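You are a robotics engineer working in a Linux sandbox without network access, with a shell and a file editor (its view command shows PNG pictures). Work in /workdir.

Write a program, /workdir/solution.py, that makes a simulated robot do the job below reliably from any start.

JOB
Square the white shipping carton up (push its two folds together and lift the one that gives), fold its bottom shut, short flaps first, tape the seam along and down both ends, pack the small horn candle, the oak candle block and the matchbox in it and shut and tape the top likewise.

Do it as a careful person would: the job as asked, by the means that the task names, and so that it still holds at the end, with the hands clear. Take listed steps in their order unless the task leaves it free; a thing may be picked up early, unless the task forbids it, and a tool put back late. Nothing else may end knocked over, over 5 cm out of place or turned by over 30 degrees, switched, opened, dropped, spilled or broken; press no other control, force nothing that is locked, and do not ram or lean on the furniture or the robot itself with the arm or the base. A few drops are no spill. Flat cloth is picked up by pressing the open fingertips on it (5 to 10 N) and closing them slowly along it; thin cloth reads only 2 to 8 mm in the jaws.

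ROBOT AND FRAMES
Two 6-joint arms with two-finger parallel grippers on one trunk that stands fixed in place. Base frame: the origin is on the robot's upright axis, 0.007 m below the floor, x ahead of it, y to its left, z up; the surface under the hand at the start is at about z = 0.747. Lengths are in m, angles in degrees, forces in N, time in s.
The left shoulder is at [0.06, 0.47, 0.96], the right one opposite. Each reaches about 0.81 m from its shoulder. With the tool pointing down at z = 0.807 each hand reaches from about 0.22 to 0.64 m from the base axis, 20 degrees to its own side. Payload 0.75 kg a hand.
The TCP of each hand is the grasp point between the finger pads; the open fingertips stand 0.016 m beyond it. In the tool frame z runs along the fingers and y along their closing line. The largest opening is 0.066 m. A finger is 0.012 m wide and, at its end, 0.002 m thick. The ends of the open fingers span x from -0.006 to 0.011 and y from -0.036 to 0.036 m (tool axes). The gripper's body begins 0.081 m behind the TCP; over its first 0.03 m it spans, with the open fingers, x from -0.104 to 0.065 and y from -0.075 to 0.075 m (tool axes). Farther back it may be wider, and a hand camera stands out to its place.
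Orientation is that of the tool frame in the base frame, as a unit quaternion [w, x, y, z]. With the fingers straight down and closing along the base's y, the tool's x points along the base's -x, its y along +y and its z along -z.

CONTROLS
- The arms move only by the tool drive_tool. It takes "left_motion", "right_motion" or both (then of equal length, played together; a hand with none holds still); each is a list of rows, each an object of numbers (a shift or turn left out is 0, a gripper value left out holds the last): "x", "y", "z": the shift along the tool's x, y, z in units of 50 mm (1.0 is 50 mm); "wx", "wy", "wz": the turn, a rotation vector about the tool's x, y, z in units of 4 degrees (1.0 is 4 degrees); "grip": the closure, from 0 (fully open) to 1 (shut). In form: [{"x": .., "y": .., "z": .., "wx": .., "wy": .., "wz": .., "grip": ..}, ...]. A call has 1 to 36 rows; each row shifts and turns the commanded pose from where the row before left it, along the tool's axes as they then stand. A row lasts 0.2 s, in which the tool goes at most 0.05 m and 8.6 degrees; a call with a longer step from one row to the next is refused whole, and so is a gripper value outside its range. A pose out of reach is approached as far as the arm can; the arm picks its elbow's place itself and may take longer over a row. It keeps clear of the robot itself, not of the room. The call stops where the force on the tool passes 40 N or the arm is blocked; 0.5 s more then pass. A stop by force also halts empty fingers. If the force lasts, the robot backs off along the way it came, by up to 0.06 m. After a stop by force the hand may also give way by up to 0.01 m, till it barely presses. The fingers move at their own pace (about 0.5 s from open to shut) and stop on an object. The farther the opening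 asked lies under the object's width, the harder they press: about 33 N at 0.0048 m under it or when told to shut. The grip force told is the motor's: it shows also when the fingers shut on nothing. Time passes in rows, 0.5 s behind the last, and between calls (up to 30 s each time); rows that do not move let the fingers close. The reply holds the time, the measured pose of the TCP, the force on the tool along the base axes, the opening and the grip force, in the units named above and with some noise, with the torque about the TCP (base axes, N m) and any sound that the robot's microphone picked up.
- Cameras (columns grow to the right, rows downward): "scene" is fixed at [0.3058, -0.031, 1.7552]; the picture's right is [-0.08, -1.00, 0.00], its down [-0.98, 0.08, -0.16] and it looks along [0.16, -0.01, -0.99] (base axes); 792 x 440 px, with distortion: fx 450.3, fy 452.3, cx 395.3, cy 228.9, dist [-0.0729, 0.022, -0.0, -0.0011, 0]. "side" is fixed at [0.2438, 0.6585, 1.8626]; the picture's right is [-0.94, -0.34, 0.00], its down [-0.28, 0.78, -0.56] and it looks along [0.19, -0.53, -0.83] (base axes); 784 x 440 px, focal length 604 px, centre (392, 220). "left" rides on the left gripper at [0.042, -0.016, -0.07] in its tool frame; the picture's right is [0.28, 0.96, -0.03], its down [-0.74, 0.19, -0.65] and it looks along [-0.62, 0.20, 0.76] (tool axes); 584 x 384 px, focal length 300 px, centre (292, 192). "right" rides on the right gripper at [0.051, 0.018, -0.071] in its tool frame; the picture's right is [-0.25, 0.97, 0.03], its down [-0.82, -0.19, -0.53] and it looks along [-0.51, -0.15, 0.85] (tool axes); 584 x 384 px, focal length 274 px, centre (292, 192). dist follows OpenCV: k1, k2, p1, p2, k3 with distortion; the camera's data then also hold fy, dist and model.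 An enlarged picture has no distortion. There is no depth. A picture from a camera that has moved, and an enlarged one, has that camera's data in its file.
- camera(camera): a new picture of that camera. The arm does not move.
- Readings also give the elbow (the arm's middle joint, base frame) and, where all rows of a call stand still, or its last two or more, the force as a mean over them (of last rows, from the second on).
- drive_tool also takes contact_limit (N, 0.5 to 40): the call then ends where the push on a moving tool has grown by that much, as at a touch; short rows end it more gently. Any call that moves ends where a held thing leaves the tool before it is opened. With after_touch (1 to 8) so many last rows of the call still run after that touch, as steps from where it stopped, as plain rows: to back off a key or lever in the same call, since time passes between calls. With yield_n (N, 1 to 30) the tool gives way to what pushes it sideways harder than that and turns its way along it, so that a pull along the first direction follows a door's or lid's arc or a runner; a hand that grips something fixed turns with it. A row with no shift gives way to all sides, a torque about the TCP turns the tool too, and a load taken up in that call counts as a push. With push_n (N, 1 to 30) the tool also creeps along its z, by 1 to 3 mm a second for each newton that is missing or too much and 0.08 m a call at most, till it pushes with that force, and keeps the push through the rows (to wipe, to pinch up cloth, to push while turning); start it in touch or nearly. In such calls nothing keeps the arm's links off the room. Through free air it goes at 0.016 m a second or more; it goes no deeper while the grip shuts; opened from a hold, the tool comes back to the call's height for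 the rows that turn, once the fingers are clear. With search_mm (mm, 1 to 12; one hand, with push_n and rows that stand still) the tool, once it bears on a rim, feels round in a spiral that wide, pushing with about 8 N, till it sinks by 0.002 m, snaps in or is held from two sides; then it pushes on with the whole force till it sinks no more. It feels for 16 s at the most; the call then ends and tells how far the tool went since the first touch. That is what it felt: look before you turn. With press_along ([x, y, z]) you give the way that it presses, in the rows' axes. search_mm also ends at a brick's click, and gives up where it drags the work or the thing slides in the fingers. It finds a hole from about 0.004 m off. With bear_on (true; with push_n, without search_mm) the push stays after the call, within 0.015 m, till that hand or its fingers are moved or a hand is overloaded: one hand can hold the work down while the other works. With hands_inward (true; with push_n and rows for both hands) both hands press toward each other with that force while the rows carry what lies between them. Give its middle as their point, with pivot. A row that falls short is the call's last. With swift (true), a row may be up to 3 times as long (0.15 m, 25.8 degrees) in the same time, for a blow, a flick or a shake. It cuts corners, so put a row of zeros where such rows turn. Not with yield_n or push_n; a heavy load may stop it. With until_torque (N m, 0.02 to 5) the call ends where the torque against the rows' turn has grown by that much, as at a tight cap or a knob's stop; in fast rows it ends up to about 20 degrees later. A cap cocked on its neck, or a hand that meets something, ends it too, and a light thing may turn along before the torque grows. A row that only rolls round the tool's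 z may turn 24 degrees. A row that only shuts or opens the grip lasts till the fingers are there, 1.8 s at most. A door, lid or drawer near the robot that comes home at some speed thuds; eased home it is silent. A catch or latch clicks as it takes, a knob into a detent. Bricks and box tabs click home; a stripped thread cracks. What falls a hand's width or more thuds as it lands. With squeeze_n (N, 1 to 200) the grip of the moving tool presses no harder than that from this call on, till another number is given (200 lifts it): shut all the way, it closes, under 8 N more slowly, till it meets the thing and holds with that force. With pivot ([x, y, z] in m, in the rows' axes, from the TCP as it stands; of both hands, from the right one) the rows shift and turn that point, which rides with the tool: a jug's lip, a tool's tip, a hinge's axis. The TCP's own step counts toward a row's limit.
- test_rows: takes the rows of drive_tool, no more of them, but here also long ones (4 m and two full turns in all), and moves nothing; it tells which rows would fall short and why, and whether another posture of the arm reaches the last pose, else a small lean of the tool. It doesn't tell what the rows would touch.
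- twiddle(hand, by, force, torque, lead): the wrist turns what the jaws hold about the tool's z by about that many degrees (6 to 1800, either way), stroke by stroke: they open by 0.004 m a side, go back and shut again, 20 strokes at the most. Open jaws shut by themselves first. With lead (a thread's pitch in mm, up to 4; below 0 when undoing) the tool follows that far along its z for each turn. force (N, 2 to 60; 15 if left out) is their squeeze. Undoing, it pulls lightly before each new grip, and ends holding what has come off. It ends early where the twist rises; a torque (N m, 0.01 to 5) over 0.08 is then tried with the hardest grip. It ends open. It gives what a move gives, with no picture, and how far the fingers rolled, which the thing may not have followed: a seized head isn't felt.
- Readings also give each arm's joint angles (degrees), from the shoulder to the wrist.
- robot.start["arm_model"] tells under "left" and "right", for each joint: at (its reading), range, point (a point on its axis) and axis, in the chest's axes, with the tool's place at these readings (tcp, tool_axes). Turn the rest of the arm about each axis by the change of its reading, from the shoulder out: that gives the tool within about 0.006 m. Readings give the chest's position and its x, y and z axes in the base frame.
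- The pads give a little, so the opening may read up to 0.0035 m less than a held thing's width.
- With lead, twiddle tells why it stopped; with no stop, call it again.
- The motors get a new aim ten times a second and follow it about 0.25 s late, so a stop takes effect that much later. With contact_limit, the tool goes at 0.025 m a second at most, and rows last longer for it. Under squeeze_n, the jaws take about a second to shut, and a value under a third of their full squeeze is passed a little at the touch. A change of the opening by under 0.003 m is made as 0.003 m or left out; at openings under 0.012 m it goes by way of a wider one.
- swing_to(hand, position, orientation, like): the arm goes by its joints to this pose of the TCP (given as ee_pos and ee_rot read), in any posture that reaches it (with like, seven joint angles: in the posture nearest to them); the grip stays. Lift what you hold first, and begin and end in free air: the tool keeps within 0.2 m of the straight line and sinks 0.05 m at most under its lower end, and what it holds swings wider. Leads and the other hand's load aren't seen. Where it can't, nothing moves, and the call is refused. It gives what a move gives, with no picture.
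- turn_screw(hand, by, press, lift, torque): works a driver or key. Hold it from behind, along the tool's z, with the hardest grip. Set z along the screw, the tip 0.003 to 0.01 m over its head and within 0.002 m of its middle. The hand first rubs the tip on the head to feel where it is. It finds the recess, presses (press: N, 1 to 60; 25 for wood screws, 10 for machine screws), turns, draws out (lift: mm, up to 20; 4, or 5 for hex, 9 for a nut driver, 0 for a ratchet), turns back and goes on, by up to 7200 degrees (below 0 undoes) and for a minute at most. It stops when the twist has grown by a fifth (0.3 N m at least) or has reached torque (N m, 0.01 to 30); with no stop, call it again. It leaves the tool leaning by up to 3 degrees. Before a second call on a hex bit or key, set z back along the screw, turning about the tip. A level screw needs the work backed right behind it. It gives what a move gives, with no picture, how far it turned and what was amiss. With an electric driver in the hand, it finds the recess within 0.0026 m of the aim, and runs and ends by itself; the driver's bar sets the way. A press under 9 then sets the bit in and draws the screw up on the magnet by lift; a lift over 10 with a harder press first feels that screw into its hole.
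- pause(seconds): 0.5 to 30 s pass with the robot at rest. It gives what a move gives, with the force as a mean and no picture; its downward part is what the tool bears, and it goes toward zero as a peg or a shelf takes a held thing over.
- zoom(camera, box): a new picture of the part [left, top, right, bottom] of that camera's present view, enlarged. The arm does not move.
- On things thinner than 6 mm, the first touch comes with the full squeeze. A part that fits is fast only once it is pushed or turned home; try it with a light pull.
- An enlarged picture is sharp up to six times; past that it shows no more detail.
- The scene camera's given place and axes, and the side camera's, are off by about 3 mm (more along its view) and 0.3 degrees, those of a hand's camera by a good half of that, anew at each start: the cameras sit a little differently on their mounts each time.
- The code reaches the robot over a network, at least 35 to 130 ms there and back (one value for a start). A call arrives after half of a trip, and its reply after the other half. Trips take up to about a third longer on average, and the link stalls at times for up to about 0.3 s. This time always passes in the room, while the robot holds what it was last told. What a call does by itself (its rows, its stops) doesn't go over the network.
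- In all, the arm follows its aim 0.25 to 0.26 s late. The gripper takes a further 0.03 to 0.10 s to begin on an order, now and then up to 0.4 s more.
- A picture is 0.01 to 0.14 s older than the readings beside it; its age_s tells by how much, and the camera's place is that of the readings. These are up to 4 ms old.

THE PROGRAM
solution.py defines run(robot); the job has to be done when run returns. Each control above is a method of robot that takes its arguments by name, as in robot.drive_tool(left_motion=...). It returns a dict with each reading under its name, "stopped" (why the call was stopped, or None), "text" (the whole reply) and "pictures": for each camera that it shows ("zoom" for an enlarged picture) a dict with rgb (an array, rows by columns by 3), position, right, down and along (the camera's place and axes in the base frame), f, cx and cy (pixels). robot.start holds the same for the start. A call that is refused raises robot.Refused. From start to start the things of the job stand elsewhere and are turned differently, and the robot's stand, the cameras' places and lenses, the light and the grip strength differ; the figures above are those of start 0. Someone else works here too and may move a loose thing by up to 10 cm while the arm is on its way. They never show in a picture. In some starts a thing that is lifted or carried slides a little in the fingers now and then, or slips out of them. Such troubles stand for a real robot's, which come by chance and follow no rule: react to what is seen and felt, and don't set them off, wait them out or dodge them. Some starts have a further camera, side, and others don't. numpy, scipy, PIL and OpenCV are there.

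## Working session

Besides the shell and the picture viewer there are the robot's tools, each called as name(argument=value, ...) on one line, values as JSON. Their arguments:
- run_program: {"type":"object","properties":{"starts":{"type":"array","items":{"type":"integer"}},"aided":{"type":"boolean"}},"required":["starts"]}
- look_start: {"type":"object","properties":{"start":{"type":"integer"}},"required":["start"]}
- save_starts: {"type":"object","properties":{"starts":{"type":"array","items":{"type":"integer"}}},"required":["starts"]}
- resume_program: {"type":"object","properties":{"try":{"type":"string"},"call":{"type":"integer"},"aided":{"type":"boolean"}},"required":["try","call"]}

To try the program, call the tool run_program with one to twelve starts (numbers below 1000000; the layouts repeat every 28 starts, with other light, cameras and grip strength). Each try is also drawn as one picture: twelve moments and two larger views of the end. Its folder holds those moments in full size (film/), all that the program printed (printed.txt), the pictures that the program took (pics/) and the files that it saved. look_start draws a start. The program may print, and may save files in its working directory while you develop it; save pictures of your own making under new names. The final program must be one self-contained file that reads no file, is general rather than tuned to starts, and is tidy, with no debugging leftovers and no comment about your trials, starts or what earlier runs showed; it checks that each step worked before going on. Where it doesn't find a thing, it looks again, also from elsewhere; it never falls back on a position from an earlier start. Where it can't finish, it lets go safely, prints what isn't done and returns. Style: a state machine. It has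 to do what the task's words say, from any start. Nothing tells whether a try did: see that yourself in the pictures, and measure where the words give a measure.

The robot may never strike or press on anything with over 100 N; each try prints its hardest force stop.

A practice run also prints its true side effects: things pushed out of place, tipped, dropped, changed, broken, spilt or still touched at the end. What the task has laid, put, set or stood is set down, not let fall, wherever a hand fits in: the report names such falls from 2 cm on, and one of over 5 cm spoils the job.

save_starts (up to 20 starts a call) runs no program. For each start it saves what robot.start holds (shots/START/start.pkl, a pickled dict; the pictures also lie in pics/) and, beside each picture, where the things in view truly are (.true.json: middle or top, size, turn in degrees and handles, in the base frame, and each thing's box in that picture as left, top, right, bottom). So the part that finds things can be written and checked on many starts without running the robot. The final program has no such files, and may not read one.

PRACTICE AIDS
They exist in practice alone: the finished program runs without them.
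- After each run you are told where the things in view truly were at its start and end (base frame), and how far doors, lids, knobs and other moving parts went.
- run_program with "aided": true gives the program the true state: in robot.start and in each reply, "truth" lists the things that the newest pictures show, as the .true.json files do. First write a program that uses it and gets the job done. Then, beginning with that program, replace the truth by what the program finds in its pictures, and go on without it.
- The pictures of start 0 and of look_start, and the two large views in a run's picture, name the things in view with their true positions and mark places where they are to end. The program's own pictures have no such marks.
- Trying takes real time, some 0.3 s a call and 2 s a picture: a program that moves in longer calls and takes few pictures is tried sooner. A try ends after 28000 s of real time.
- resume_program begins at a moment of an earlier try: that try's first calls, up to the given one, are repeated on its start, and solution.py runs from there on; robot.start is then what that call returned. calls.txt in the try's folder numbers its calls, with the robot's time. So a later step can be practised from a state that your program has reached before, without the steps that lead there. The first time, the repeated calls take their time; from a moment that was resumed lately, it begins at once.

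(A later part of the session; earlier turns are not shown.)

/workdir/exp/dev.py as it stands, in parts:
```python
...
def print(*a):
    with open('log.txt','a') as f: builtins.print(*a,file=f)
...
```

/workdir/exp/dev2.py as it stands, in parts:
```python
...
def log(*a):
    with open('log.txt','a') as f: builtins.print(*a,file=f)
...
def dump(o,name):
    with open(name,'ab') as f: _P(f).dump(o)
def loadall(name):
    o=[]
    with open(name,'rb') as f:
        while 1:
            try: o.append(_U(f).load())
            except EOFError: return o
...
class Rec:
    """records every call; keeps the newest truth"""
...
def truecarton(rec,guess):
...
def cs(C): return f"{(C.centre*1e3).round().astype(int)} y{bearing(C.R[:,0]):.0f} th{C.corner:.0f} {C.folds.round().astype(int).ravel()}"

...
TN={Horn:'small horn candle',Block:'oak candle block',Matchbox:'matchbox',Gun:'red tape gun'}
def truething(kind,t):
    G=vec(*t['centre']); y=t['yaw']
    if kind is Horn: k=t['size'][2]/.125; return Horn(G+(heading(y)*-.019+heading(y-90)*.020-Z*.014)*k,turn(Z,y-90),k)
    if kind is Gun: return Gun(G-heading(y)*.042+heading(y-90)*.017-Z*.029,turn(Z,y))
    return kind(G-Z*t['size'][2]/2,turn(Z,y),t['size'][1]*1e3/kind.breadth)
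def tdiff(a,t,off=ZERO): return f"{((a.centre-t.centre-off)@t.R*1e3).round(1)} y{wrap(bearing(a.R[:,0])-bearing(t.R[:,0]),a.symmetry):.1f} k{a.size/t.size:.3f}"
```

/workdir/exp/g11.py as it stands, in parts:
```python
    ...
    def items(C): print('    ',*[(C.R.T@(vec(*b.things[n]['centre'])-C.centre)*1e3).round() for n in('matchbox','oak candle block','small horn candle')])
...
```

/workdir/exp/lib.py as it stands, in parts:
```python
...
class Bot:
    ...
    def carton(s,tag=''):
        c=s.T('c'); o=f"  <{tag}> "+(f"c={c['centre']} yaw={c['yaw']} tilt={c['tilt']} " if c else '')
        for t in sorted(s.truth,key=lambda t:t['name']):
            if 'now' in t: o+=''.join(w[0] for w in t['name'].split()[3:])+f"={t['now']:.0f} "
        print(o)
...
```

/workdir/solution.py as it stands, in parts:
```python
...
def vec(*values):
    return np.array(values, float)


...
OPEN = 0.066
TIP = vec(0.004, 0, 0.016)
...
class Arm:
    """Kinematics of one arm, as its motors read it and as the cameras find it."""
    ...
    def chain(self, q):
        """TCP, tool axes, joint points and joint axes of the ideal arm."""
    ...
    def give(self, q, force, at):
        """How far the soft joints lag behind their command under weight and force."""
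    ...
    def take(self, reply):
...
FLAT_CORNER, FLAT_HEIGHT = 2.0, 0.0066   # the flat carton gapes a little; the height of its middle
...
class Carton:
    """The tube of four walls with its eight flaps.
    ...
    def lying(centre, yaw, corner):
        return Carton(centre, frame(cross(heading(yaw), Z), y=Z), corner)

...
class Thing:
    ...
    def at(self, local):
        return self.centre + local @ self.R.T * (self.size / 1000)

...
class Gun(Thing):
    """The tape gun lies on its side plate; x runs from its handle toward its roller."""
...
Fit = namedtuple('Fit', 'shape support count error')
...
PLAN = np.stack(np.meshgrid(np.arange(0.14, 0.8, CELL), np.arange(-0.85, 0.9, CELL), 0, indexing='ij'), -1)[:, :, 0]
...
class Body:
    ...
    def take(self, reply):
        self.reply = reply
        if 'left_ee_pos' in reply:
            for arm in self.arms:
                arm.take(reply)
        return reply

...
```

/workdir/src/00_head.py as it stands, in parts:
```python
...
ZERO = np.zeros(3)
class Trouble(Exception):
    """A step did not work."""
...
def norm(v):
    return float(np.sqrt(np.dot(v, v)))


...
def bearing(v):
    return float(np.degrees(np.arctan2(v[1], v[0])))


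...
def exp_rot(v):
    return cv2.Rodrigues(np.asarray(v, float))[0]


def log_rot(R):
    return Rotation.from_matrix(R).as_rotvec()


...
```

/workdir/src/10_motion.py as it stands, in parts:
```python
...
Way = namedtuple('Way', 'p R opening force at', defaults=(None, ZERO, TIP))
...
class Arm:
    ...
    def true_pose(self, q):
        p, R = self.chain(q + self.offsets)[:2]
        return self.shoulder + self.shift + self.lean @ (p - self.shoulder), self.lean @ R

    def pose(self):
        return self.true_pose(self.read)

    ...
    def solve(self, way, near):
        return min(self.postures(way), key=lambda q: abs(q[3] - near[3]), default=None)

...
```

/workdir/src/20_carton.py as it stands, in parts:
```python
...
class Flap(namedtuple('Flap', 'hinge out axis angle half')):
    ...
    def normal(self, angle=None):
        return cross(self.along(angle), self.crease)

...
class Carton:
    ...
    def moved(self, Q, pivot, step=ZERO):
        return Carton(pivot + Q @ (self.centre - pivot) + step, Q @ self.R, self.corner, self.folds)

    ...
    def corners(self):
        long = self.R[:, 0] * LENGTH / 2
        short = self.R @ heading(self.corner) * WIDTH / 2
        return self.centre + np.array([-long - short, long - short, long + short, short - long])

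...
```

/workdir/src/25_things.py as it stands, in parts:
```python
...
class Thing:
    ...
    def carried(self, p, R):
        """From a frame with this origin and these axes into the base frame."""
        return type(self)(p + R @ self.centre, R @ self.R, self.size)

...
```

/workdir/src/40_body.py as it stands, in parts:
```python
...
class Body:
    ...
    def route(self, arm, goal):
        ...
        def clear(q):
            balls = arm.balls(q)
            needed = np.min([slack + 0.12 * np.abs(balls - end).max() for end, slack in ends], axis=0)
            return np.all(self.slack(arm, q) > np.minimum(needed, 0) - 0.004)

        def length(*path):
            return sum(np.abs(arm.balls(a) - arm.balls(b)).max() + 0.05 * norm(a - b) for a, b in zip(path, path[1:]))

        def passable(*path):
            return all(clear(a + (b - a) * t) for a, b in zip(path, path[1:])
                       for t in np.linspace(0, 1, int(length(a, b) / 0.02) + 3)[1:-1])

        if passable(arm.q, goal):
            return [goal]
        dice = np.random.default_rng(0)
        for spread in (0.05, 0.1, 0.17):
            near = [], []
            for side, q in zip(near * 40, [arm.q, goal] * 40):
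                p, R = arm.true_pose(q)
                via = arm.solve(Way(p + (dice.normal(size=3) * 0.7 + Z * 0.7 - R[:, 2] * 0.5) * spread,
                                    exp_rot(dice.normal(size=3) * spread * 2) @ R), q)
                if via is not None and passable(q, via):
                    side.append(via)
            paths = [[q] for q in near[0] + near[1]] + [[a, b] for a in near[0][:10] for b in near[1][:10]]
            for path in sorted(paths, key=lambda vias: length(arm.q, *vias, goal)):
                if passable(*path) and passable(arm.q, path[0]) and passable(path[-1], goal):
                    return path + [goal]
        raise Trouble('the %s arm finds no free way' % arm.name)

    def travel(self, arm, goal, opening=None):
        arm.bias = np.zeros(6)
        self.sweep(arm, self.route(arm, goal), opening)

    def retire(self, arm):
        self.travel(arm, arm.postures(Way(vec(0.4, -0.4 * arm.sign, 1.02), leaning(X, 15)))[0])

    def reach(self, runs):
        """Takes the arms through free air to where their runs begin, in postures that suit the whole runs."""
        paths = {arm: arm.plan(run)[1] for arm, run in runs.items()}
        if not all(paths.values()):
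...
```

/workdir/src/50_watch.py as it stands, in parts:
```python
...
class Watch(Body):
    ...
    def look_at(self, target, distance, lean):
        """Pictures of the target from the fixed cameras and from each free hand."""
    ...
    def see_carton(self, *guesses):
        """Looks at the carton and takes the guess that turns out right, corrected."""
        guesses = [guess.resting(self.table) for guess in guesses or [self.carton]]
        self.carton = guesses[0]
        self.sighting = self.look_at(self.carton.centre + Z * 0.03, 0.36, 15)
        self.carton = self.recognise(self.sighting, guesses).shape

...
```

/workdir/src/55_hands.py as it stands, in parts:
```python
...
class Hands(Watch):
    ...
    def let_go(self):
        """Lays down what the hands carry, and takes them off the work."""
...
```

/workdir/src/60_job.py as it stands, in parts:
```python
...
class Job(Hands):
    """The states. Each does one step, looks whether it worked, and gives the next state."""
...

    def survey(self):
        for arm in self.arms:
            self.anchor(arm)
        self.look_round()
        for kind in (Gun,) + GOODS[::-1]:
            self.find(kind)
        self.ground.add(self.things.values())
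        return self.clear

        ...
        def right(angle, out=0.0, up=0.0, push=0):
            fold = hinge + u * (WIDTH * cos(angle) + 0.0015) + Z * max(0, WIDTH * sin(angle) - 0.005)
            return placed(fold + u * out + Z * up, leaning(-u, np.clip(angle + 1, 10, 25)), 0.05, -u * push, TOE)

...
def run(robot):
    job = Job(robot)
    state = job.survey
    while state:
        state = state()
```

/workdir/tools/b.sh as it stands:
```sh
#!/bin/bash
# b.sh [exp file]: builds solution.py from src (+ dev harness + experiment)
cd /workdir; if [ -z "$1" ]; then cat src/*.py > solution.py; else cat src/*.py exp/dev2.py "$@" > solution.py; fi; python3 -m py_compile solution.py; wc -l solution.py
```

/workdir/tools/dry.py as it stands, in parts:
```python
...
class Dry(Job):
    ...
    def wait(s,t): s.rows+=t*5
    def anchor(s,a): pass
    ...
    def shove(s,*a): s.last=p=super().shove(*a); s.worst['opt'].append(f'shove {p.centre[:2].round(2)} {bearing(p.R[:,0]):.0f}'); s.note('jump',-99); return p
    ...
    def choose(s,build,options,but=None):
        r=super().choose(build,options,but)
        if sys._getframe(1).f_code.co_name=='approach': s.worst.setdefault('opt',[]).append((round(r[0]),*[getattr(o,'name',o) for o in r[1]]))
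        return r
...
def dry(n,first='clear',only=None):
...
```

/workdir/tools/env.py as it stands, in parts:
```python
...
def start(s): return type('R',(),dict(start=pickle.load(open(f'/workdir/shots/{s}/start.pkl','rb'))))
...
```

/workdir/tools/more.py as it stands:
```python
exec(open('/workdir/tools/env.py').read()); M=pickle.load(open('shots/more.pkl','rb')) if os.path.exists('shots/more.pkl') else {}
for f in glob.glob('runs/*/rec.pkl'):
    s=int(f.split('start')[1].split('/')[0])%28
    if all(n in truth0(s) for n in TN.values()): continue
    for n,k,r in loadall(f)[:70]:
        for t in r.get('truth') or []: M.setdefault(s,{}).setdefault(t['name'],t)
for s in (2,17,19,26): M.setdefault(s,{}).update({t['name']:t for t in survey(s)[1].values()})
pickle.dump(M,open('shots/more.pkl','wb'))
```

```bash
cd /workdir && python3 - <<'E'
p='src/40_body.py'; s=open(p).read()
i=s.index("        dice = np.random.default_rng(0)"); j=s.index("    def travel(")
s=s[:i]+'''        dice = np.random.default_rng(0)
        trees, routes = ([[arm.q]], [[goal]]), []
        for attempt in range(600):
            a, b = (tree[dice.integers(len(tree))][-1] for tree in trees)
            near = a + (b - a) * np.clip(dice.uniform(-0.4, 1.4), 0, 1)
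            p, R = arm.true_pose(near)
            spread = min(0.05 + attempt / 500, 0.15)
            via = arm.solve(Way(p + (dice.normal(size=3) * 0.7 + Z * 0.7 - R[:, 2] * 0.5) * spread,
                                exp_rot(dice.normal(size=3) * spread * 2.5) @ R), near)
            if via is None or not clear(via):
                continue
            links = []
            for tree in trees:
                nearest = tree[:1] + sorted(tree[1:], key=lambda path: norm(path[-1] - via))[:3]
                link = next((path + [via] for path in nearest if passable(path[-1], via)), None)
                if link:
                    tree.append(link)
                    links.append(link)
            if len(links) == 2:
                routes.append(links[0] + links[1][-2::-1])
            if len(routes) > 5 - attempt / 15 and routes:
                return min(routes, key=lambda path: length(*path))[1:]
        raise Trouble('the %s arm finds no free way' % arm.name)

'''+s[j:]
open(p,'w').write(s)
E
time python3 tools/dry.py 24 19
cat > exp/j1.py <<'E'

AID=set(open('/workdir/exp/aid.txt').read().split())
def mm(v): return (np.asarray(v)*1e3).round().astype(int)
def cdiff(C,T): return f"d{mm(C.centre-T.centre)} r{np.degrees(log_rot(C.R@T.R.T)).round().astype(int)} c{C.corner-T.corner:.0f} f{(C.folds-T.folds)[T.upper].round().astype(int)}"
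class Dev(Job):
    off=ZERO; state=''
    def say(s,*a): log(f'{s.robot.n} t{s.robot.clock:.0f}',*a)
    def true(s,guess):
        T=truecarton(s.robot,guess); return T and T.moved(np.eye(3),ZERO,s.off)
    def look_round(s):
        super().look_round(); T=s.true(s.carton)
        if T is None and 'c' in s.robot.truth: m=s.robot.moved; s.robot.moved=-1; T=s.true(s.carton); s.robot.moved=m
        if T: s.off=s.carton.centre-T.centre
        s.say('flat',cs(s.carton),'off',mm(s.off),'table',round(s.table,4),list(s.stands))
    def recognise(s,views,guesses):
        f=super().recognise(views,guesses); T=s.true(f.shape); dump((s.state,'see',views,guesses,T,f.shape,s.table),'sights.pkl')
        s.say(' see',cs(T or f.shape),f'{f.support:.2f}/{f.count}',cdiff(f.shape,T) if T else '')
        return f._replace(shape=T) if T and 'carton' in AID else f
    def hand_views(s,*a): s.hv=super().hand_views(*a); return list(s.hv)
    def room_views(s,*a): s.rv=super().room_views(*a); return list(s.rv)
    def glance(s,*arms):
        g=s.carton
        if 'carton' in AID: s.hand_views(*arms); s.room_views(g.centre)
        else: super().glance(*arms)
        T=s.true(s.carton); dump((s.state,'glance',s.hv+s.rv,[g],T,s.carton,s.table),'sights.pkl')
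        if T and 'carton' in AID: s.carton=T
        if np.abs(g.corners()-s.carton.corners()).max()>.004: s.say(' glance moved',cdiff(s.carton,g),cdiff(s.carton,T) if T else '')
    def thing_note(s,tag,kind):
        t=s.robot.truth.get(TN[kind]); a=s.things[kind]
        if t and norm(a.centre-truething(kind,t).centre-s.off)<.0035 and tag!='refind': return
        s.say(' ',tag,kind.__name__,mm(a.centre),round(bearing(a.R[:,0])),tdiff(a,truething(kind,t),s.off) if t else '')
    def see_thing(s,kind,arm):
        g=s.things[kind]; super().see_thing(kind,arm); dump((kind,s.hv,g,s.things[kind],s.robot.truth.get(TN[kind]),s.off),'things.pkl')
        if s.robot.truth: s.thing_note('close',kind)
    def find(s,kind,near=None):
        super().find(kind,near)
        if s.robot.truth or near is not None: s.thing_note('find' if near is None else 'refind',kind)
    def choose(s,build,options,but=None):
        r=super().choose(build,options,but)
        import sys
        if sys._getframe(1).f_code.co_name=='approach' and r[0]<0: s.say('  tight',round(r[0]),[getattr(o,'name',o) for o in r[1]])
        return r
    def see_gun(s,*a):
        g=s.right.grip; super().see_gun(*a); p,R=s.right.pose()
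        if 'gun' in AID: s.look_at(g.carried(p,R).at(Gun.roller*.7),.25,50); s.hv=s.hv+Job.hand_views(s,s.right)
        t=s.robot.truth.get(TN[Gun]); dump((s.hv+s.rv,g,s.right.grip,(p,R),t,s.off,s.carton),'guns.pkl'); s.say(' gun',t)
def run(robot):
    rec=Rec(robot); name='survey'
    if robot.start.get('clock',0)>0:
        job,name=next((j,n) for f in sorted(glob.glob('/workdir/runs/*_start'+os.getcwd().split('start')[-1]+'/state_*.pkl'),key=lambda f:(abs(float(f.split('_')[-1][:-4])-robot.start['clock']))) for j,n in loadall(f)); job.robot=rec
        job.wait(.5)
        for a in job.arms: job.anchor(a)
    else: job=Dev(rec)
    state=getattr(job,name); count={}; fails=0
    while state:
        name=job.state=state.__name__; key=name,job.carton and job.carton.upper; count[key]=count.get(key,0)+1
        if 'stop_'+name in AID or count[key]>{'clear':9,'pack':6,'align':6,'flare':5}.get(name,2): break
        job.say(name)
        if name!='survey':
            keep=job.survey; job.survey=[v for v in keep[:4]]; dump((job,name),f'state_{rec.n}_{name}_{rec.clock}.pkl'); job.survey=keep
        try: state=state()
        except Trouble as e:
            job.say('TROUBLE',str(e)[:150],[f.name for f in traceback.extract_tb(e.__traceback__)][2:]); fails+=1
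            if fails>2: break
            try: job.let_go(); job.see_carton()
            except Exception: log(traceback.format_exc()[-300:]); break
        except Exception: log(traceback.format_exc()[-700:]); break
    job.say('END')
E
echo "carton gun stop_tape" > exp/aid.txt; tools/b.sh exp/j1.py
```

```text
24 738 s 
19 762 s clear {jump: -99} [(0,), shove [0.69 0.14] 13] | clear {jump: -99} [(0,), shove [0.7  0.14] -8]
2101 solution.py
real	0m10.098s
user	0m10.182s
sys	0m0.040s
```

run_program(starts=[100,115,120,101,117], aided=true)

```text
start 100: the program crashed; ended at 0 s after 0 calls; force stops 0; side effects: none; picture: runs/046_start100/film.png
truly, at the start (base frame, m): white shipping carton middle [0.413, -0.041, 0.749], turned -86.0 degrees; small horn candle middle [0.347, 0.204, 0.761], turned 101.0 degrees; white shipping carton inside top [0.369, -0.044, 0.826], turned -86.0 degrees; oak candle block middle [0.468, 0.191, 0.767], turned 91.0 degrees; matchbox middle [0.601, 0.223, 0.758], turned -92.0 degrees; white shipping carton back bottom flap middle [0.334, -0.197, 0.759], turned to 0.0 degrees (shut 90.0, open 0.0); white shipping carton front bottom flap middle [0.325, -0.047, 0.749], turned to 0.0 degrees (shut 90.0, open 0.0); white shipping carton left bottom flap middle [0.326, -0.012, 0.756], turned to 0.0 degrees (shut 90.0, open 0.0); white shipping carton back wall middle [0.423, -0.191, 0.759], turned to 178.0 degrees (shut 90.0, open 0.0); white shipping carton left wall middle [0.411, -0.006, 0.756], turned to 2.0 degrees (shut 90.0, open 0.0); white shipping carton back top flap middle [0.512, -0.185, 0.759], turned to 0.0 degrees (shut 90.0, open 0.0); white shipping carton front top flap middle [0.502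, -0.036, 0.749], turned to 0.0 degrees (shut 90.0, open 0.0); white shipping carton left top flap middle [0.496, -0.001, 0.756], turned to 0.0 degrees (shut 90.0, open 0.0); folded blue t-shirt middle [0.406, 0.388, 0.779], turned -87.0 degrees; folded blue t-shirt middle [0.416, 0.392, 0.758], turned -90.0 degrees; red tape gun middle [0.469, -0.413, 0.777], turned 24.0 degrees
truly, at the end (base frame, m): white shipping carton middle [0.413, -0.041, 0.749], turned -86.0 degrees; small horn candle middle [0.347, 0.204, 0.761], turned 101.0 degrees; white shipping carton inside top [0.369, -0.044, 0.826], turned -86.0 degrees; oak candle block middle [0.468, 0.191, 0.767], turned 91.0 degrees; matchbox middle [0.601, 0.223, 0.758], turned -92.0 degrees; white shipping carton back bottom flap middle [0.334, -0.197, 0.759], turned to 0.0 degrees (shut 90.0, open 0.0); white shipping carton front bottom flap middle [0.325, -0.047, 0.749], turned to 0.0 degrees (shut 90.0, open 0.0); white shipping carton left bottom flap middle [0.326, -0.012, 0.756], turned to 0.0 degrees (shut 90.0, open 0.0); white shipping carton back wall middle [0.423, -0.191, 0.759], turned to 178.0 degrees (shut 90.0, open 0.0); white shipping carton left wall middle [0.411, -0.006, 0.756], turned to 2.0 degrees (shut 90.0, open 0.0); white shipping carton back top flap middle [0.512, -0.185, 0.759], turned to 0.0 degrees (shut 90.0, open 0.0); white shipping carton front top flap middle [0.502, -0.036, 0.749], turned to 0.0 degrees (shut 90.0, open 0.0); white shipping carton left top flap middle [0.496, -0.001, 0.756], turned to 0.0 degrees (shut 90.0, open 0.0); folded blue t-shirt middle [0.406, 0.388, 0.779], turned -87.0 degrees; folded blue t-shirt middle [0.416, 0.392, 0.758], turned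 -90.0 degrees; red tape gun middle [0.469, -0.413, 0.777], turned 24.0 degrees
truly, parts that move: white shipping carton back bottom flap turns from 90 (shut) to 0 (open) degrees: 0 at the start, 0 to 0 on the way, 0 at the end; white shipping carton front bottom flap turns from 90 (shut) to 0 (open) degrees: 0 at the start, 0 to 0 on the way, 0 at the end; white shipping carton left bottom flap turns from 90 (shut) to 0 (open) degrees: 0 at the start, 0 to 0 on the way, 0 at the end; white shipping carton back wall turns from 90 (shut) to 0 (open) degrees: 178 at the start, 178 to 178 on the way, 178 at the end; white shipping carton left wall turns from 90 (shut) to 0 (open) degrees: 2 at the start, 2 to 2 on the way, 2 at the end; white shipping carton back top flap turns from 90 (shut) to 0 (open) degrees: 0 at the start, 0 to 0 on the way, 0 at the end; white shipping carton front top flap turns from 90 (shut) to 0 (open) degrees: 0 at the start, 0 to 0 on the way, 0 at the end; white shipping carton left top flap turns from 90 (shut) to 0 (open) degrees: 0 at the start, 0 to 0 on the way, 0 at the end
Traceback (most recent call last):
  File "solution.py", line 2089, in run
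    name=job.state=state.__name__; key=name,job.carton and job.carton.upper; count[key]=count.get(key,0)+1
                   ^^^^^^^^^^^^^^
AttributeError: 'list' object has no attribute '__name__'. Did you mean: '__ne__'?

start 115: the program crashed; ended at 0 s after 0 calls; force stops 0; side effects: none; picture: runs/046_start115/film.png
truly, at the start (base frame, m): white shipping carton middle [0.401, -0.091, 0.747], turned -67.0 degrees; small horn candle middle [0.372, 0.076, 0.759], turned 115.0 degrees; white shipping carton inside top [0.36, -0.109, 0.824], turned -67.0 degrees; oak candle block middle [0.522, 0.054, 0.764], turned -68.0 degrees; matchbox middle [0.597, -0.052, 0.757], turned 46.0 degrees; white shipping carton left wall middle [0.388, -0.059, 0.754], turned to 2.0 degrees (shut 90.0, open 0.0); white shipping carton left top flap middle [0.466, -0.026, 0.754], turned to 0.0 degrees (shut 90.0, open 0.0); white shipping carton left bottom flap middle [0.309, -0.092, 0.754], turned to 0.0 degrees (shut 90.0, open 0.0); folded blue t-shirt middle [0.405, 0.274, 0.777], turned -85.0 degrees; white shipping carton front top flap middle [0.483, -0.057, 0.747], turned to 0.0 degrees (shut 90.0, open 0.0); white shipping carton back bottom flap middle [0.377, -0.264, 0.757], turned to 0.0 degrees (shut 90.0, open 0.0); folded blue t-shirt middle [0.414, 0.279, 0.756], turned -88.0 degrees; white shipping carton front bottom flap middle [0.319, -0.126, 0.747], turned to 0.0 degrees (shut 90.0, open 0.0); white shipping carton back wall middle [0.459, -0.23, 0.757], turned to 178.0 degrees (shut 90.0, open 0.0); white shipping carton back top flap middle [0.541, -0.196, 0.757], turned to 0.0 degrees (shut 90.0, open 0.0); blue t-shirt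 middle [0.682, 0.283, 0.777], its own corners (two of the hem, then the upper outer ends) [[0.76, 0.293, 0.747], [0.689, 0.28, 0.747], [0.626, 0.378, 0.747], [0.741, 0.21, 0.747]], the middle of its top edge [0.597, 0.3, 0.751], 20% lying open
truly, at the end (base frame, m): white shipping carton middle [0.401, -0.091, 0.747], turned -67.0 degrees; small horn candle middle [0.372, 0.076, 0.759], turned 115.0 degrees; white shipping carton inside top [0.36, -0.109, 0.824], turned -67.0 degrees; oak candle block middle [0.522, 0.054, 0.764], turned -68.0 degrees; matchbox middle [0.597, -0.052, 0.757], turned 46.0 degrees; white shipping carton left wall middle [0.388, -0.059, 0.754], turned to 2.0 degrees (shut 90.0, open 0.0); white shipping carton left top flap middle [0.466, -0.026, 0.754], turned to 0.0 degrees (shut 90.0, open 0.0); white shipping carton left bottom flap middle [0.309, -0.092, 0.754], turned to 0.0 degrees (shut 90.0, open 0.0); folded blue t-shirt middle [0.405, 0.274, 0.777], turned -85.0 degrees; white shipping carton front top flap middle [0.483, -0.057, 0.747], turned to 0.0 degrees (shut 90.0, open 0.0); white shipping carton back bottom flap middle [0.377, -0.264, 0.757], turned to 0.0 degrees (shut 90.0, open 0.0); folded blue t-shirt middle [0.414, 0.279, 0.756], turned -88.0 degrees; white shipping carton front bottom flap middle [0.319, -0.126, 0.747], turned to 0.0 degrees (shut 90.0, open 0.0); white shipping carton back wall middle [0.459, -0.23, 0.757], turned to 178.0 degrees (shut 90.0, open 0.0); white shipping carton back top flap middle [0.541, -0.196, 0.757], turned to 0.0 degrees (shut 90.0, open 0.0); blue t-shirt middle [0.682, 0.283, 0.777], its own corners (two of the hem, then the upper outer ends) [[0.76, 0.293, 0.747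], [0.689, 0.28, 0.747], [0.626, 0.378, 0.747], [0.741, 0.21, 0.747]], the middle of its top edge [0.597, 0.3, 0.751], 20% lying open
truly, parts that move: white shipping carton left wall turns from 90 (shut) to 0 (open) degrees: 2 at the start, 2 to 2 on the way, 2 at the end; white shipping carton left top flap turns from 90 (shut) to 0 (open) degrees: 0 at the start, 0 to 0 on the way, 0 at the end; white shipping carton left bottom flap turns from 90 (shut) to 0 (open) degrees: 0 at the start, 0 to 0 on the way, 0 at the end; white shipping carton front top flap turns from 90 (shut) to 0 (open) degrees: 0 at the start, 0 to 0 on the way, 0 at the end; white shipping carton back bottom flap turns from 90 (shut) to 0 (open) degrees: 0 at the start, 0 to 0 on the way, 0 at the end; white shipping carton front bottom flap turns from 90 (shut) to 0 (open) degrees: 0 at the start, 0 to 0 on the way, 0 at the end; white shipping carton back wall turns from 90 (shut) to 0 (open) degrees: 178 at the start, 178 to 178 on the way, 178 at the end; white shipping carton back top flap turns from 90 (shut) to 0 (open) degrees: 0 at the start, 0 to 0 on the way, 0 at the end
Traceback (most recent call last):
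  File "solution.py", line 2089, in run
    name=job.state=state.__name__; key=name,job.carton and job.carton.upper; count[key]=count.get(key,0)+1
                   ^^^^^^^^^^^^^^
AttributeError: 'list' object has no attribute '__name__'. Did you mean: '__ne__'?

start 120: the program crashed; ended at 0 s after 0 calls; force stops 0; side effects: none; picture: runs/046_start120/film.png
truly, at the start (base frame, m): white shipping carton middle [0.45, -0.018, 0.737], turned -100.0 degrees; small horn candle middle [0.33, 0.202, 0.748], turned 118.0 degrees; white shipping carton inside top [0.406, -0.01, 0.814], turned -100.0 degrees; oak candle block middle [0.478, 0.188, 0.753], turned -82.0 degrees; matchbox middle [0.685, 0.206, 0.746], turned 58.0 degrees; white shipping carton left bottom flap middle [0.373, 0.031, 0.743], turned to 0.0 degrees (shut 90.0, open 0.0); folded blue t-shirt middle [0.4, 0.404, 0.766], turned -88.0 degrees; white shipping carton left wall middle [0.456, 0.016, 0.743], turned to 2.0 degrees (shut 90.0, open 0.0); white shipping carton front bottom flap middle [0.363, -0.002, 0.737], turned to 0.0 degrees (shut 90.0, open 0.0); folded blue t-shirt middle [0.41, 0.408, 0.745], turned -90.0 degrees; white shipping carton back bottom flap middle [0.336, -0.15, 0.746], turned to 0.0 degrees (shut 90.0, open 0.0); white shipping carton left top flap middle [0.54, 0.002, 0.743], turned to 0.0 degrees (shut 90.0, open 0.0); white shipping carton back wall middle [0.424, -0.166, 0.746], turned to 178.0 degrees (shut 90.0, open 0.0); white shipping carton front top flap middle [0.538, -0.034, 0.737], turned to 0.0 degrees (shut 90.0, open 0.0); white shipping carton back top flap middle [0.511, -0.181, 0.746], turned to 0.0 degrees (shut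 90.0, open 0.0); blue t-shirt middle [0.677, 0.4, 0.767], its own corners (two of the hem, then the upper outer ends) [[0.756, 0.406, 0.737], [0.684, 0.396, 0.736], [0.626, 0.497, 0.736], [0.733, 0.324, 0.736]], the middle of its top edge [0.593, 0.421, 0.74], 20% lying open
truly, at the end (base frame, m): white shipping carton middle [0.45, -0.018, 0.737], turned -100.0 degrees; small horn candle middle [0.33, 0.202, 0.748], turned 118.0 degrees; white shipping carton inside top [0.406, -0.01, 0.814], turned -100.0 degrees; oak candle block middle [0.478, 0.188, 0.753], turned -82.0 degrees; matchbox middle [0.685, 0.206, 0.746], turned 58.0 degrees; white shipping carton left bottom flap middle [0.373, 0.031, 0.743], turned to 0.0 degrees (shut 90.0, open 0.0); folded blue t-shirt middle [0.4, 0.404, 0.766], turned -88.0 degrees; white shipping carton left wall middle [0.456, 0.016, 0.743], turned to 2.0 degrees (shut 90.0, open 0.0); white shipping carton front bottom flap middle [0.363, -0.002, 0.737], turned to 0.0 degrees (shut 90.0, open 0.0); folded blue t-shirt middle [0.41, 0.408, 0.745], turned -90.0 degrees; white shipping carton back bottom flap middle [0.336, -0.15, 0.746], turned to 0.0 degrees (shut 90.0, open 0.0); white shipping carton left top flap middle [0.54, 0.002, 0.743], turned to 0.0 degrees (shut 90.0, open 0.0); white shipping carton back wall middle [0.424, -0.166, 0.746], turned to 178.0 degrees (shut 90.0, open 0.0); white shipping carton front top flap middle [0.538, -0.034, 0.737], turned to 0.0 degrees (shut 90.0, open 0.0); white shipping carton back top flap middle [0.511, -0.181, 0.746], turned to 0.0 degrees (shut 90.0, open 0.0); blue t-shirt middle [0.677, 0.4, 0.767], its own corners (two of the hem, then the upper outer ends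) [[0.756, 0.406, 0.737], [0.684, 0.396, 0.736], [0.626, 0.497, 0.736], [0.733, 0.324, 0.736]], the middle of its top edge [0.593, 0.421, 0.74], 20% lying open
truly, parts that move: white shipping carton left bottom flap turns from 90 (shut) to 0 (open) degrees: 0 at the start, 0 to 0 on the way, 0 at the end; white shipping carton left wall turns from 90 (shut) to 0 (open) degrees: 2 at the start, 2 to 2 on the way, 2 at the end; white shipping carton front bottom flap turns from 90 (shut) to 0 (open) degrees: 0 at the start, 0 to 0 on the way, 0 at the end; white shipping carton back bottom flap turns from 90 (shut) to 0 (open) degrees: 0 at the start, 0 to 0 on the way, 0 at the end; white shipping carton left top flap turns from 90 (shut) to 0 (open) degrees: 0 at the start, 0 to 0 on the way, 0 at the end; white shipping carton back wall turns from 90 (shut) to 0 (open) degrees: 178 at the start, 178 to 178 on the way, 178 at the end; white shipping carton front top flap turns from 90 (shut) to 0 (open) degrees: 0 at the start, 0 to 0 on the way, 0 at the end; white shipping carton back top flap turns from 90 (shut) to 0 (open) degrees: 0 at the start, 0 to 0 on the way, 0 at the end
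Traceback (most recent call last):
  File "solution.py", line 2089, in run
    name=job.state=state.__name__; key=name,job.carton and job.carton.upper; count[key]=count.get(key,0)+1
                   ^^^^^^^^^^^^^^
AttributeError: 'list' object has no attribute '__name__'. Did you mean: '__ne__'?

start 101: the program crashed; ended at 0 s after 0 calls; force stops 0; side effects: none; picture: runs/046_start101/film.png
truly, at the start (base frame, m): small horn candle middle [0.458, 0.003, 0.753], turned 132.0 degrees; white shipping carton inside top [0.398, -0.223, 0.818], turned 7.0 degrees; oak candle block middle [0.392, 0.144, 0.757], turned -20.0 degrees; matchbox middle [0.588, 0.098, 0.751], turned 36.0 degrees; white shipping carton left wall middle [0.358, -0.183, 0.748], turned to 2.0 degrees (shut 90.0, open 0.0); white shipping carton left bottom flap middle [0.368, -0.267, 0.748], turned to 0.0 degrees (shut 90.0, open 0.0); white shipping carton front bottom flap middle [0.404, -0.266, 0.741], turned to -0.0 degrees (shut 90.0, open 0.0); white shipping carton left top flap middle [0.348, -0.098, 0.748], turned to 0.0 degrees (shut 90.0, open 0.0); white shipping carton front top flap middle [0.382, -0.09, 0.741], turned to -0.0 degrees (shut 90.0, open 0.0); folded blue t-shirt middle [0.452, 0.291, 0.771], turned -92.0 degrees; white shipping carton back wall middle [0.542, -0.16, 0.75], turned to 178.0 degrees (shut 90.0, open 0.0); white shipping carton back bottom flap middle [0.553, -0.248, 0.75], turned to 0.0 degrees (shut 90.0, open 0.0); white shipping carton back top flap middle [0.531, -0.072, 0.75], turned to 0.0 degrees (shut 90.0, open 0.0); folded blue t-shirt middle [0.462, 0.295, 0.749], turned -95.0 degrees; red tape gun middle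 [0.465, -0.411, 0.768], turned -7.0 degrees; white shipping carton right top flap middle [0.566, -0.071, 0.744], turned to -0.0 degrees (shut 90.0, open 0.0)
truly, at the end (base frame, m): small horn candle middle [0.458, 0.003, 0.753], turned 132.0 degrees; white shipping carton inside top [0.398, -0.223, 0.818], turned 7.0 degrees; oak candle block middle [0.392, 0.144, 0.757], turned -20.0 degrees; matchbox middle [0.588, 0.098, 0.751], turned 36.0 degrees; white shipping carton left wall middle [0.358, -0.183, 0.748], turned to 2.0 degrees (shut 90.0, open 0.0); white shipping carton left bottom flap middle [0.368, -0.267, 0.748], turned to 0.0 degrees (shut 90.0, open 0.0); white shipping carton front bottom flap middle [0.404, -0.266, 0.741], turned to -0.0 degrees (shut 90.0, open 0.0); white shipping carton left top flap middle [0.348, -0.098, 0.748], turned to 0.0 degrees (shut 90.0, open 0.0); white shipping carton front top flap middle [0.382, -0.09, 0.741], turned to -0.0 degrees (shut 90.0, open 0.0); folded blue t-shirt middle [0.452, 0.291, 0.771], turned -92.0 degrees; white shipping carton back wall middle [0.542, -0.16, 0.75], turned to 178.0 degrees (shut 90.0, open 0.0); white shipping carton back bottom flap middle [0.553, -0.248, 0.75], turned to 0.0 degrees (shut 90.0, open 0.0); white shipping carton back top flap middle [0.531, -0.072, 0.75], turned to 0.0 degrees (shut 90.0, open 0.0); folded blue t-shirt middle [0.462, 0.295, 0.749], turned -95.0 degrees; red tape gun middle [0.465, -0.411, 0.768], turned -7.0 degrees; white shipping carton right top flap middle [0.566, -0.071, 0.744], turned to -0.0 degrees (shut 90.0, open 0.0)
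truly, parts that move: white shipping carton left wall turns from 90 (shut) to 0 (open) degrees: 2 at the start, 2 to 2 on the way, 2 at the end; white shipping carton left bottom flap turns from 90 (shut) to 0 (open) degrees: 0 at the start, 0 to 0 on the way, 0 at the end; white shipping carton front bottom flap turns from 90 (shut) to 0 (open) degrees: -0 at the start, -0 to -0 on the way, -0 at the end; white shipping carton left top flap turns from 90 (shut) to 0 (open) degrees: 0 at the start, 0 to 0 on the way, 0 at the end; white shipping carton front top flap turns from 90 (shut) to 0 (open) degrees: -0 at the start, -0 to -0 on the way, -0 at the end; white shipping carton back wall turns from 90 (shut) to 0 (open) degrees: 178 at the start, 178 to 178 on the way, 178 at the end; white shipping carton back bottom flap turns from 90 (shut) to 0 (open) degrees: 0 at the start, 0 to 0 on the way, 0 at the end; white shipping carton back top flap turns from 90 (shut) to 0 (open) degrees: 0 at the start, 0 to 0 on the way, 0 at the end
Traceback (most recent call last):
  File "solution.py", line 2089, in run
    name=job.state=state.__name__; key=name,job.carton and job.carton.upper; count[key]=count.get(key,0)+1
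                   ^^^^^^^^^^^^^^
AttributeError: 'list' object has no attribute '__name__'. Did you mean: '__ne__'?

start 117: the program crashed; ended at 0 s after 0 calls; force stops 0; side effects: none; picture: runs/046_start117/film.png
truly, at the start (base frame, m): white shipping carton middle [0.432, -0.222, 0.74], turned -107.0 degrees; small horn candle middle [0.349, 0.006, 0.752], turned 110.0 degrees; white shipping carton inside top [0.389, -0.209, 0.817], turned -107.0 degrees; oak candle block middle [0.508, -0.013, 0.757], turned 51.0 degrees; matchbox middle [0.592, -0.078, 0.75], turned 90.0 degrees; white shipping carton back wall middle [0.387, -0.365, 0.749], turned to 178.0 degrees (shut 90.0, open 0.0); white shipping carton back top flap middle [0.471, -0.392, 0.749], turned to 0.0 degrees (shut 90.0, open 0.0); white shipping carton back bottom flap middle [0.302, -0.338, 0.749], turned to 0.0 degrees (shut 90.0, open 0.0); white shipping carton right bottom flap middle [0.295, -0.373, 0.743], turned to -0.0 degrees (shut 90.0, open 0.0); white shipping carton front top flap middle [0.517, -0.249, 0.74], turned to 0.0 degrees (shut 90.0, open 0.0); white shipping carton left wall middle [0.442, -0.189, 0.746], turned to 2.0 degrees (shut 90.0, open 0.0); white shipping carton front bottom flap middle [0.347, -0.195, 0.74], turned to 0.0 degrees (shut 90.0, open 0.0); white shipping carton left top flap middle [0.523, -0.214, 0.746], turned to 0.0 degrees (shut 90.0, open 0.0); white shipping carton left bottom flap middle [0.361, -0.163, 0.746], turned to 0.0 degrees (shut 90.0, open 0.0); red tape gun middle [0.42, -0.58, 0.767], turned -36.0 degrees; carton leaflet middle [0.726, -0.339, 0.871], turned -98.0 degrees
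truly, at the end (base frame, m): white shipping carton middle [0.432, -0.222, 0.74], turned -107.0 degrees; small horn candle middle [0.349, 0.006, 0.752], turned 110.0 degrees; white shipping carton inside top [0.389, -0.209, 0.817], turned -107.0 degrees; oak candle block middle [0.508, -0.013, 0.757], turned 51.0 degrees; matchbox middle [0.592, -0.078, 0.75], turned 90.0 degrees; white shipping carton back wall middle [0.387, -0.365, 0.749], turned to 178.0 degrees (shut 90.0, open 0.0); white shipping carton back top flap middle [0.471, -0.392, 0.749], turned to 0.0 degrees (shut 90.0, open 0.0); white shipping carton back bottom flap middle [0.302, -0.338, 0.749], turned to 0.0 degrees (shut 90.0, open 0.0); white shipping carton right bottom flap middle [0.295, -0.373, 0.743], turned to -0.0 degrees (shut 90.0, open 0.0); white shipping carton front top flap middle [0.517, -0.249, 0.74], turned to 0.0 degrees (shut 90.0, open 0.0); white shipping carton left wall middle [0.442, -0.189, 0.746], turned to 2.0 degrees (shut 90.0, open 0.0); white shipping carton front bottom flap middle [0.347, -0.195, 0.74], turned to 0.0 degrees (shut 90.0, open 0.0); white shipping carton left top flap middle [0.523, -0.214, 0.746], turned to 0.0 degrees (shut 90.0, open 0.0); white shipping carton left bottom flap middle [0.361, -0.163, 0.746], turned to 0.0 degrees (shut 90.0, open 0.0); red tape gun middle [0.42, -0.58, 0.767], turned -36.0 degrees; carton leaflet middle [0.726, -0.339, 0.871], turned -98.0 degrees
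truly, parts that move: white shipping carton back wall turns from 90 (shut) to 0 (open) degrees: 178 at the start, 178 to 178 on the way, 178 at the end; white shipping carton back top flap turns from 90 (shut) to 0 (open) degrees: 0 at the start, 0 to 0 on the way, 0 at the end; white shipping carton back bottom flap turns from 90 (shut) to 0 (open) degrees: 0 at the start, 0 to 0 on the way, 0 at the end; white shipping carton right bottom flap turns from 90 (shut) to 0 (open) degrees: -0 at the start, -0 to -0 on the way, -0 at the end; white shipping carton front top flap turns from 90 (shut) to 0 (open) degrees: 0 at the start, 0 to 0 on the way, 0 at the end; white shipping carton left wall turns from 90 (shut) to 0 (open) degrees: 2 at the start, 2 to 2 on the way, 2 at the end; white shipping carton front bottom flap turns from 90 (shut) to 0 (open) degrees: 0 at the start, 0 to 0 on the way, 0 at the end; white shipping carton left top flap turns from 90 (shut) to 0 (open) degrees: 0 at the start, 0 to 0 on the way, 0 at the end
Traceback (most recent call last):
  File "solution.py", line 2089, in run
    name=job.state=state.__name__; key=name,job.carton and job.carton.upper; count[key]=count.get(key,0)+1
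                   ^^^^^^^^^^^^^^
AttributeError: 'list' object has no attribute '__name__'. Did you mean: '__ne__'?
```

```bash
cd /workdir && sed -i 's/def survey(self)/def take_stock(self)/; s/state = job.survey$/state = job.take_stock/' src/60_job.py && sed -i "s/name='survey'/name='take_stock'/; s/name!='survey'/name!='take_stock'/" exp/j1.py && cat > tools/smoke.py <<'E'
"""runs the built solution.py on an ideal kinematic robot, perception stubbed"""
import sys,os,pickle,shutil,glob,numpy as np
n=int(sys.argv[1]); D=f'/tmp/smoke_start{n}'; shutil.rmtree(D,ignore_errors=True); os.makedirs(D); os.chdir(D)
S={}; exec(compile(open('/workdir/solution.py').read(),'/workdir/solution.py','exec'),S)
if 'truething' not in S: exec(open('/workdir/exp/dev2.py').read(),S)
globals().update({k:v for k,v in S.items() if not k.startswith('__')})
LAY=pickle.load(open('/workdir/shots/lay.pkl','rb')); T=dict(pickle.load(open('/workdir/shots/more.pkl','rb')).get(n,{}),**{t['name']:t for t in LAY[n]['things']}); O,u,_=LAY[n]['flat']
class Fake:
    class Refused(Exception): pass
    def __init__(s):
        s.start=pickle.load(open(f'/workdir/shots/{n}/start.pkl','rb')); s.r=dict(s.start); s.A={h:Arm(h) for h in('left','right')}
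        for a in s.A.values(): a.take(s.start); a.lean=np.eye(3); a.cmd=a.chain(a.read)[:2]
    def go(s,h,p,R,near=None):
        a=s.A[h]; a.cmd=p,R; q=a.solve(Way(p,R),a.read if near is None else near)
        if q is not None: a.read=q+a.give(q,ZERO,TIP)
        p,R=a.chain(a.read)[:2]; s.r.update({h+'_ee_pos':list(p),h+'_ee_rot':list(np.roll(Rotation.from_matrix(R).as_quat(),1)),h+'_joint angles':list(np.insert(np.degrees(a.read),2,0))})
    def out(s,t,pics={}): s.r['clock']=round(s.r['clock']+t,1); return dict(s.r,stopped=None,text='',pictures=pics)
    def drive_tool(s,left_motion=(),right_motion=(),**o):
        assert set(o)<={'squeeze_n','contact_limit'}
        for h,rows in(('left',left_motion),('right',right_motion)):
            for r in rows:
                p,R=s.A[h].cmd; s.go(h,p+R@vec(r['x'],r['y'],r['z'])*.05,R@exp_rot(np.radians(4*vec(r['wx'],r['wy'],r['wz']))))
                if 'grip' in r:
                    f=sys._getframe(); k=None
                    while f: k=f.f_locals['kind'] if f.f_code.co_name=='pick' else k; f=f.f_back
                    g=getattr(JOB[0],h).grip; s.r[h+'_width']=max((1-r['grip'])*OPEN,g.width if g else k.breadth/1e3 if k else .003)
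        return s.out(.5+.2*max(len(left_motion),len(right_motion)))
    def swing_to(s,hand,position,orientation,like): s.go(hand,vec(*position),Rotation.from_quat(np.roll(orientation,-1)).as_matrix()); return s.out(1)
    def pause(s,seconds): assert .5<=seconds<=30; return s.out(seconds)
    def camera(s,camera): return s.out(0,{camera:s.start['pictures'][camera]})
    def zoom(s,camera,box): return s.out(0,{'zoom':s.start['pictures'][camera]})
JOB=[]; i0=Job.__init__; Job.__init__=lambda s,r:(JOB.append(s),i0(s,r))[1]
S['fit']=lambda v,b,sg,sp: Fit(b(np.zeros(len(sg))),.9,300,np.zeros(len(sg)))
S['find_flat']=lambda v,t: [Carton.lying(O+u*.185+Z*FLAT_HEIGHT,bearing(u),FLAT_CORNER)]
def srch(v,k,t,reg,*a):
    if k in JOB[0].things: return k(PLAN[reg].mean(0)+Z*t,np.eye(3))
    return truething(k,T[TN[k]])
S['search']=srch
class G:
    def __init__(s,*a): s.plain=(PLAN[...,1]>.5)&(PLAN[...,0]<.65); s.room=np.minimum(.2-PLAN[...,1],PLAN[...,0]-.2)
    def margin(s,p): return .2-p[:,1]
    def add(s,t): pass
S['Ground']=S['G']=G
if os.path.exists('/workdir/tools/smoke_more.py'): exec(open('/workdir/tools/smoke_more.py').read())
S['run'](Fake())
if os.path.exists('log.txt'): L=open('log.txt').read().split('\n'); print(len(L),'lines'); print('\n'.join([l for l in L[:-6] if 'TROUBLE' in l]+L[-6:]))
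E
python3 tools/more.py >/dev/null 2>&1; echo "carton gun" > exp/aid.txt; tools/b.sh exp/j1.py; time python3 tools/smoke.py 3
```

```text
2101 solution.py
19 lines
    if found.support > kind.sure * (1 if count else 0.75):
       ^^^^^^^^^^^^^
AttributeError: 'Gun' object has no attribute 'support'

58 t68 END

real	0m1.684s
user	0m1.726s
sys	0m0.148s
```

```bash
cd /workdir && sed -i "s/^S\['search'\]=srch/S['search']=lambda *a: Fit(srch(*a),.9,50,None)/" tools/smoke.py; time python3 tools/smoke.py 3; python3 tools/smoke.py 17
```

```text
49 lines
521 t770 tape
540 t798  gun None
574 t864  see [400 -90 798] y162 th88 [90 90 90 90 90 90 90 90] 0.90/300 
574 t864 finish
576 t870 END

54 lines
554 t783 tape
573 t811  gun None
606 t874  see [400 -90 792] y162 th88 [90 90 90 90 90 90 90 90] 0.90/300 
606 t874 finish
608 t879 END

real	0m17.612s
user	0m17.328s
sys	0m0.389s
```

```bash
cd /workdir && echo "carton gun stop_tape" > exp/aid.txt
```

```text
(no output)
```

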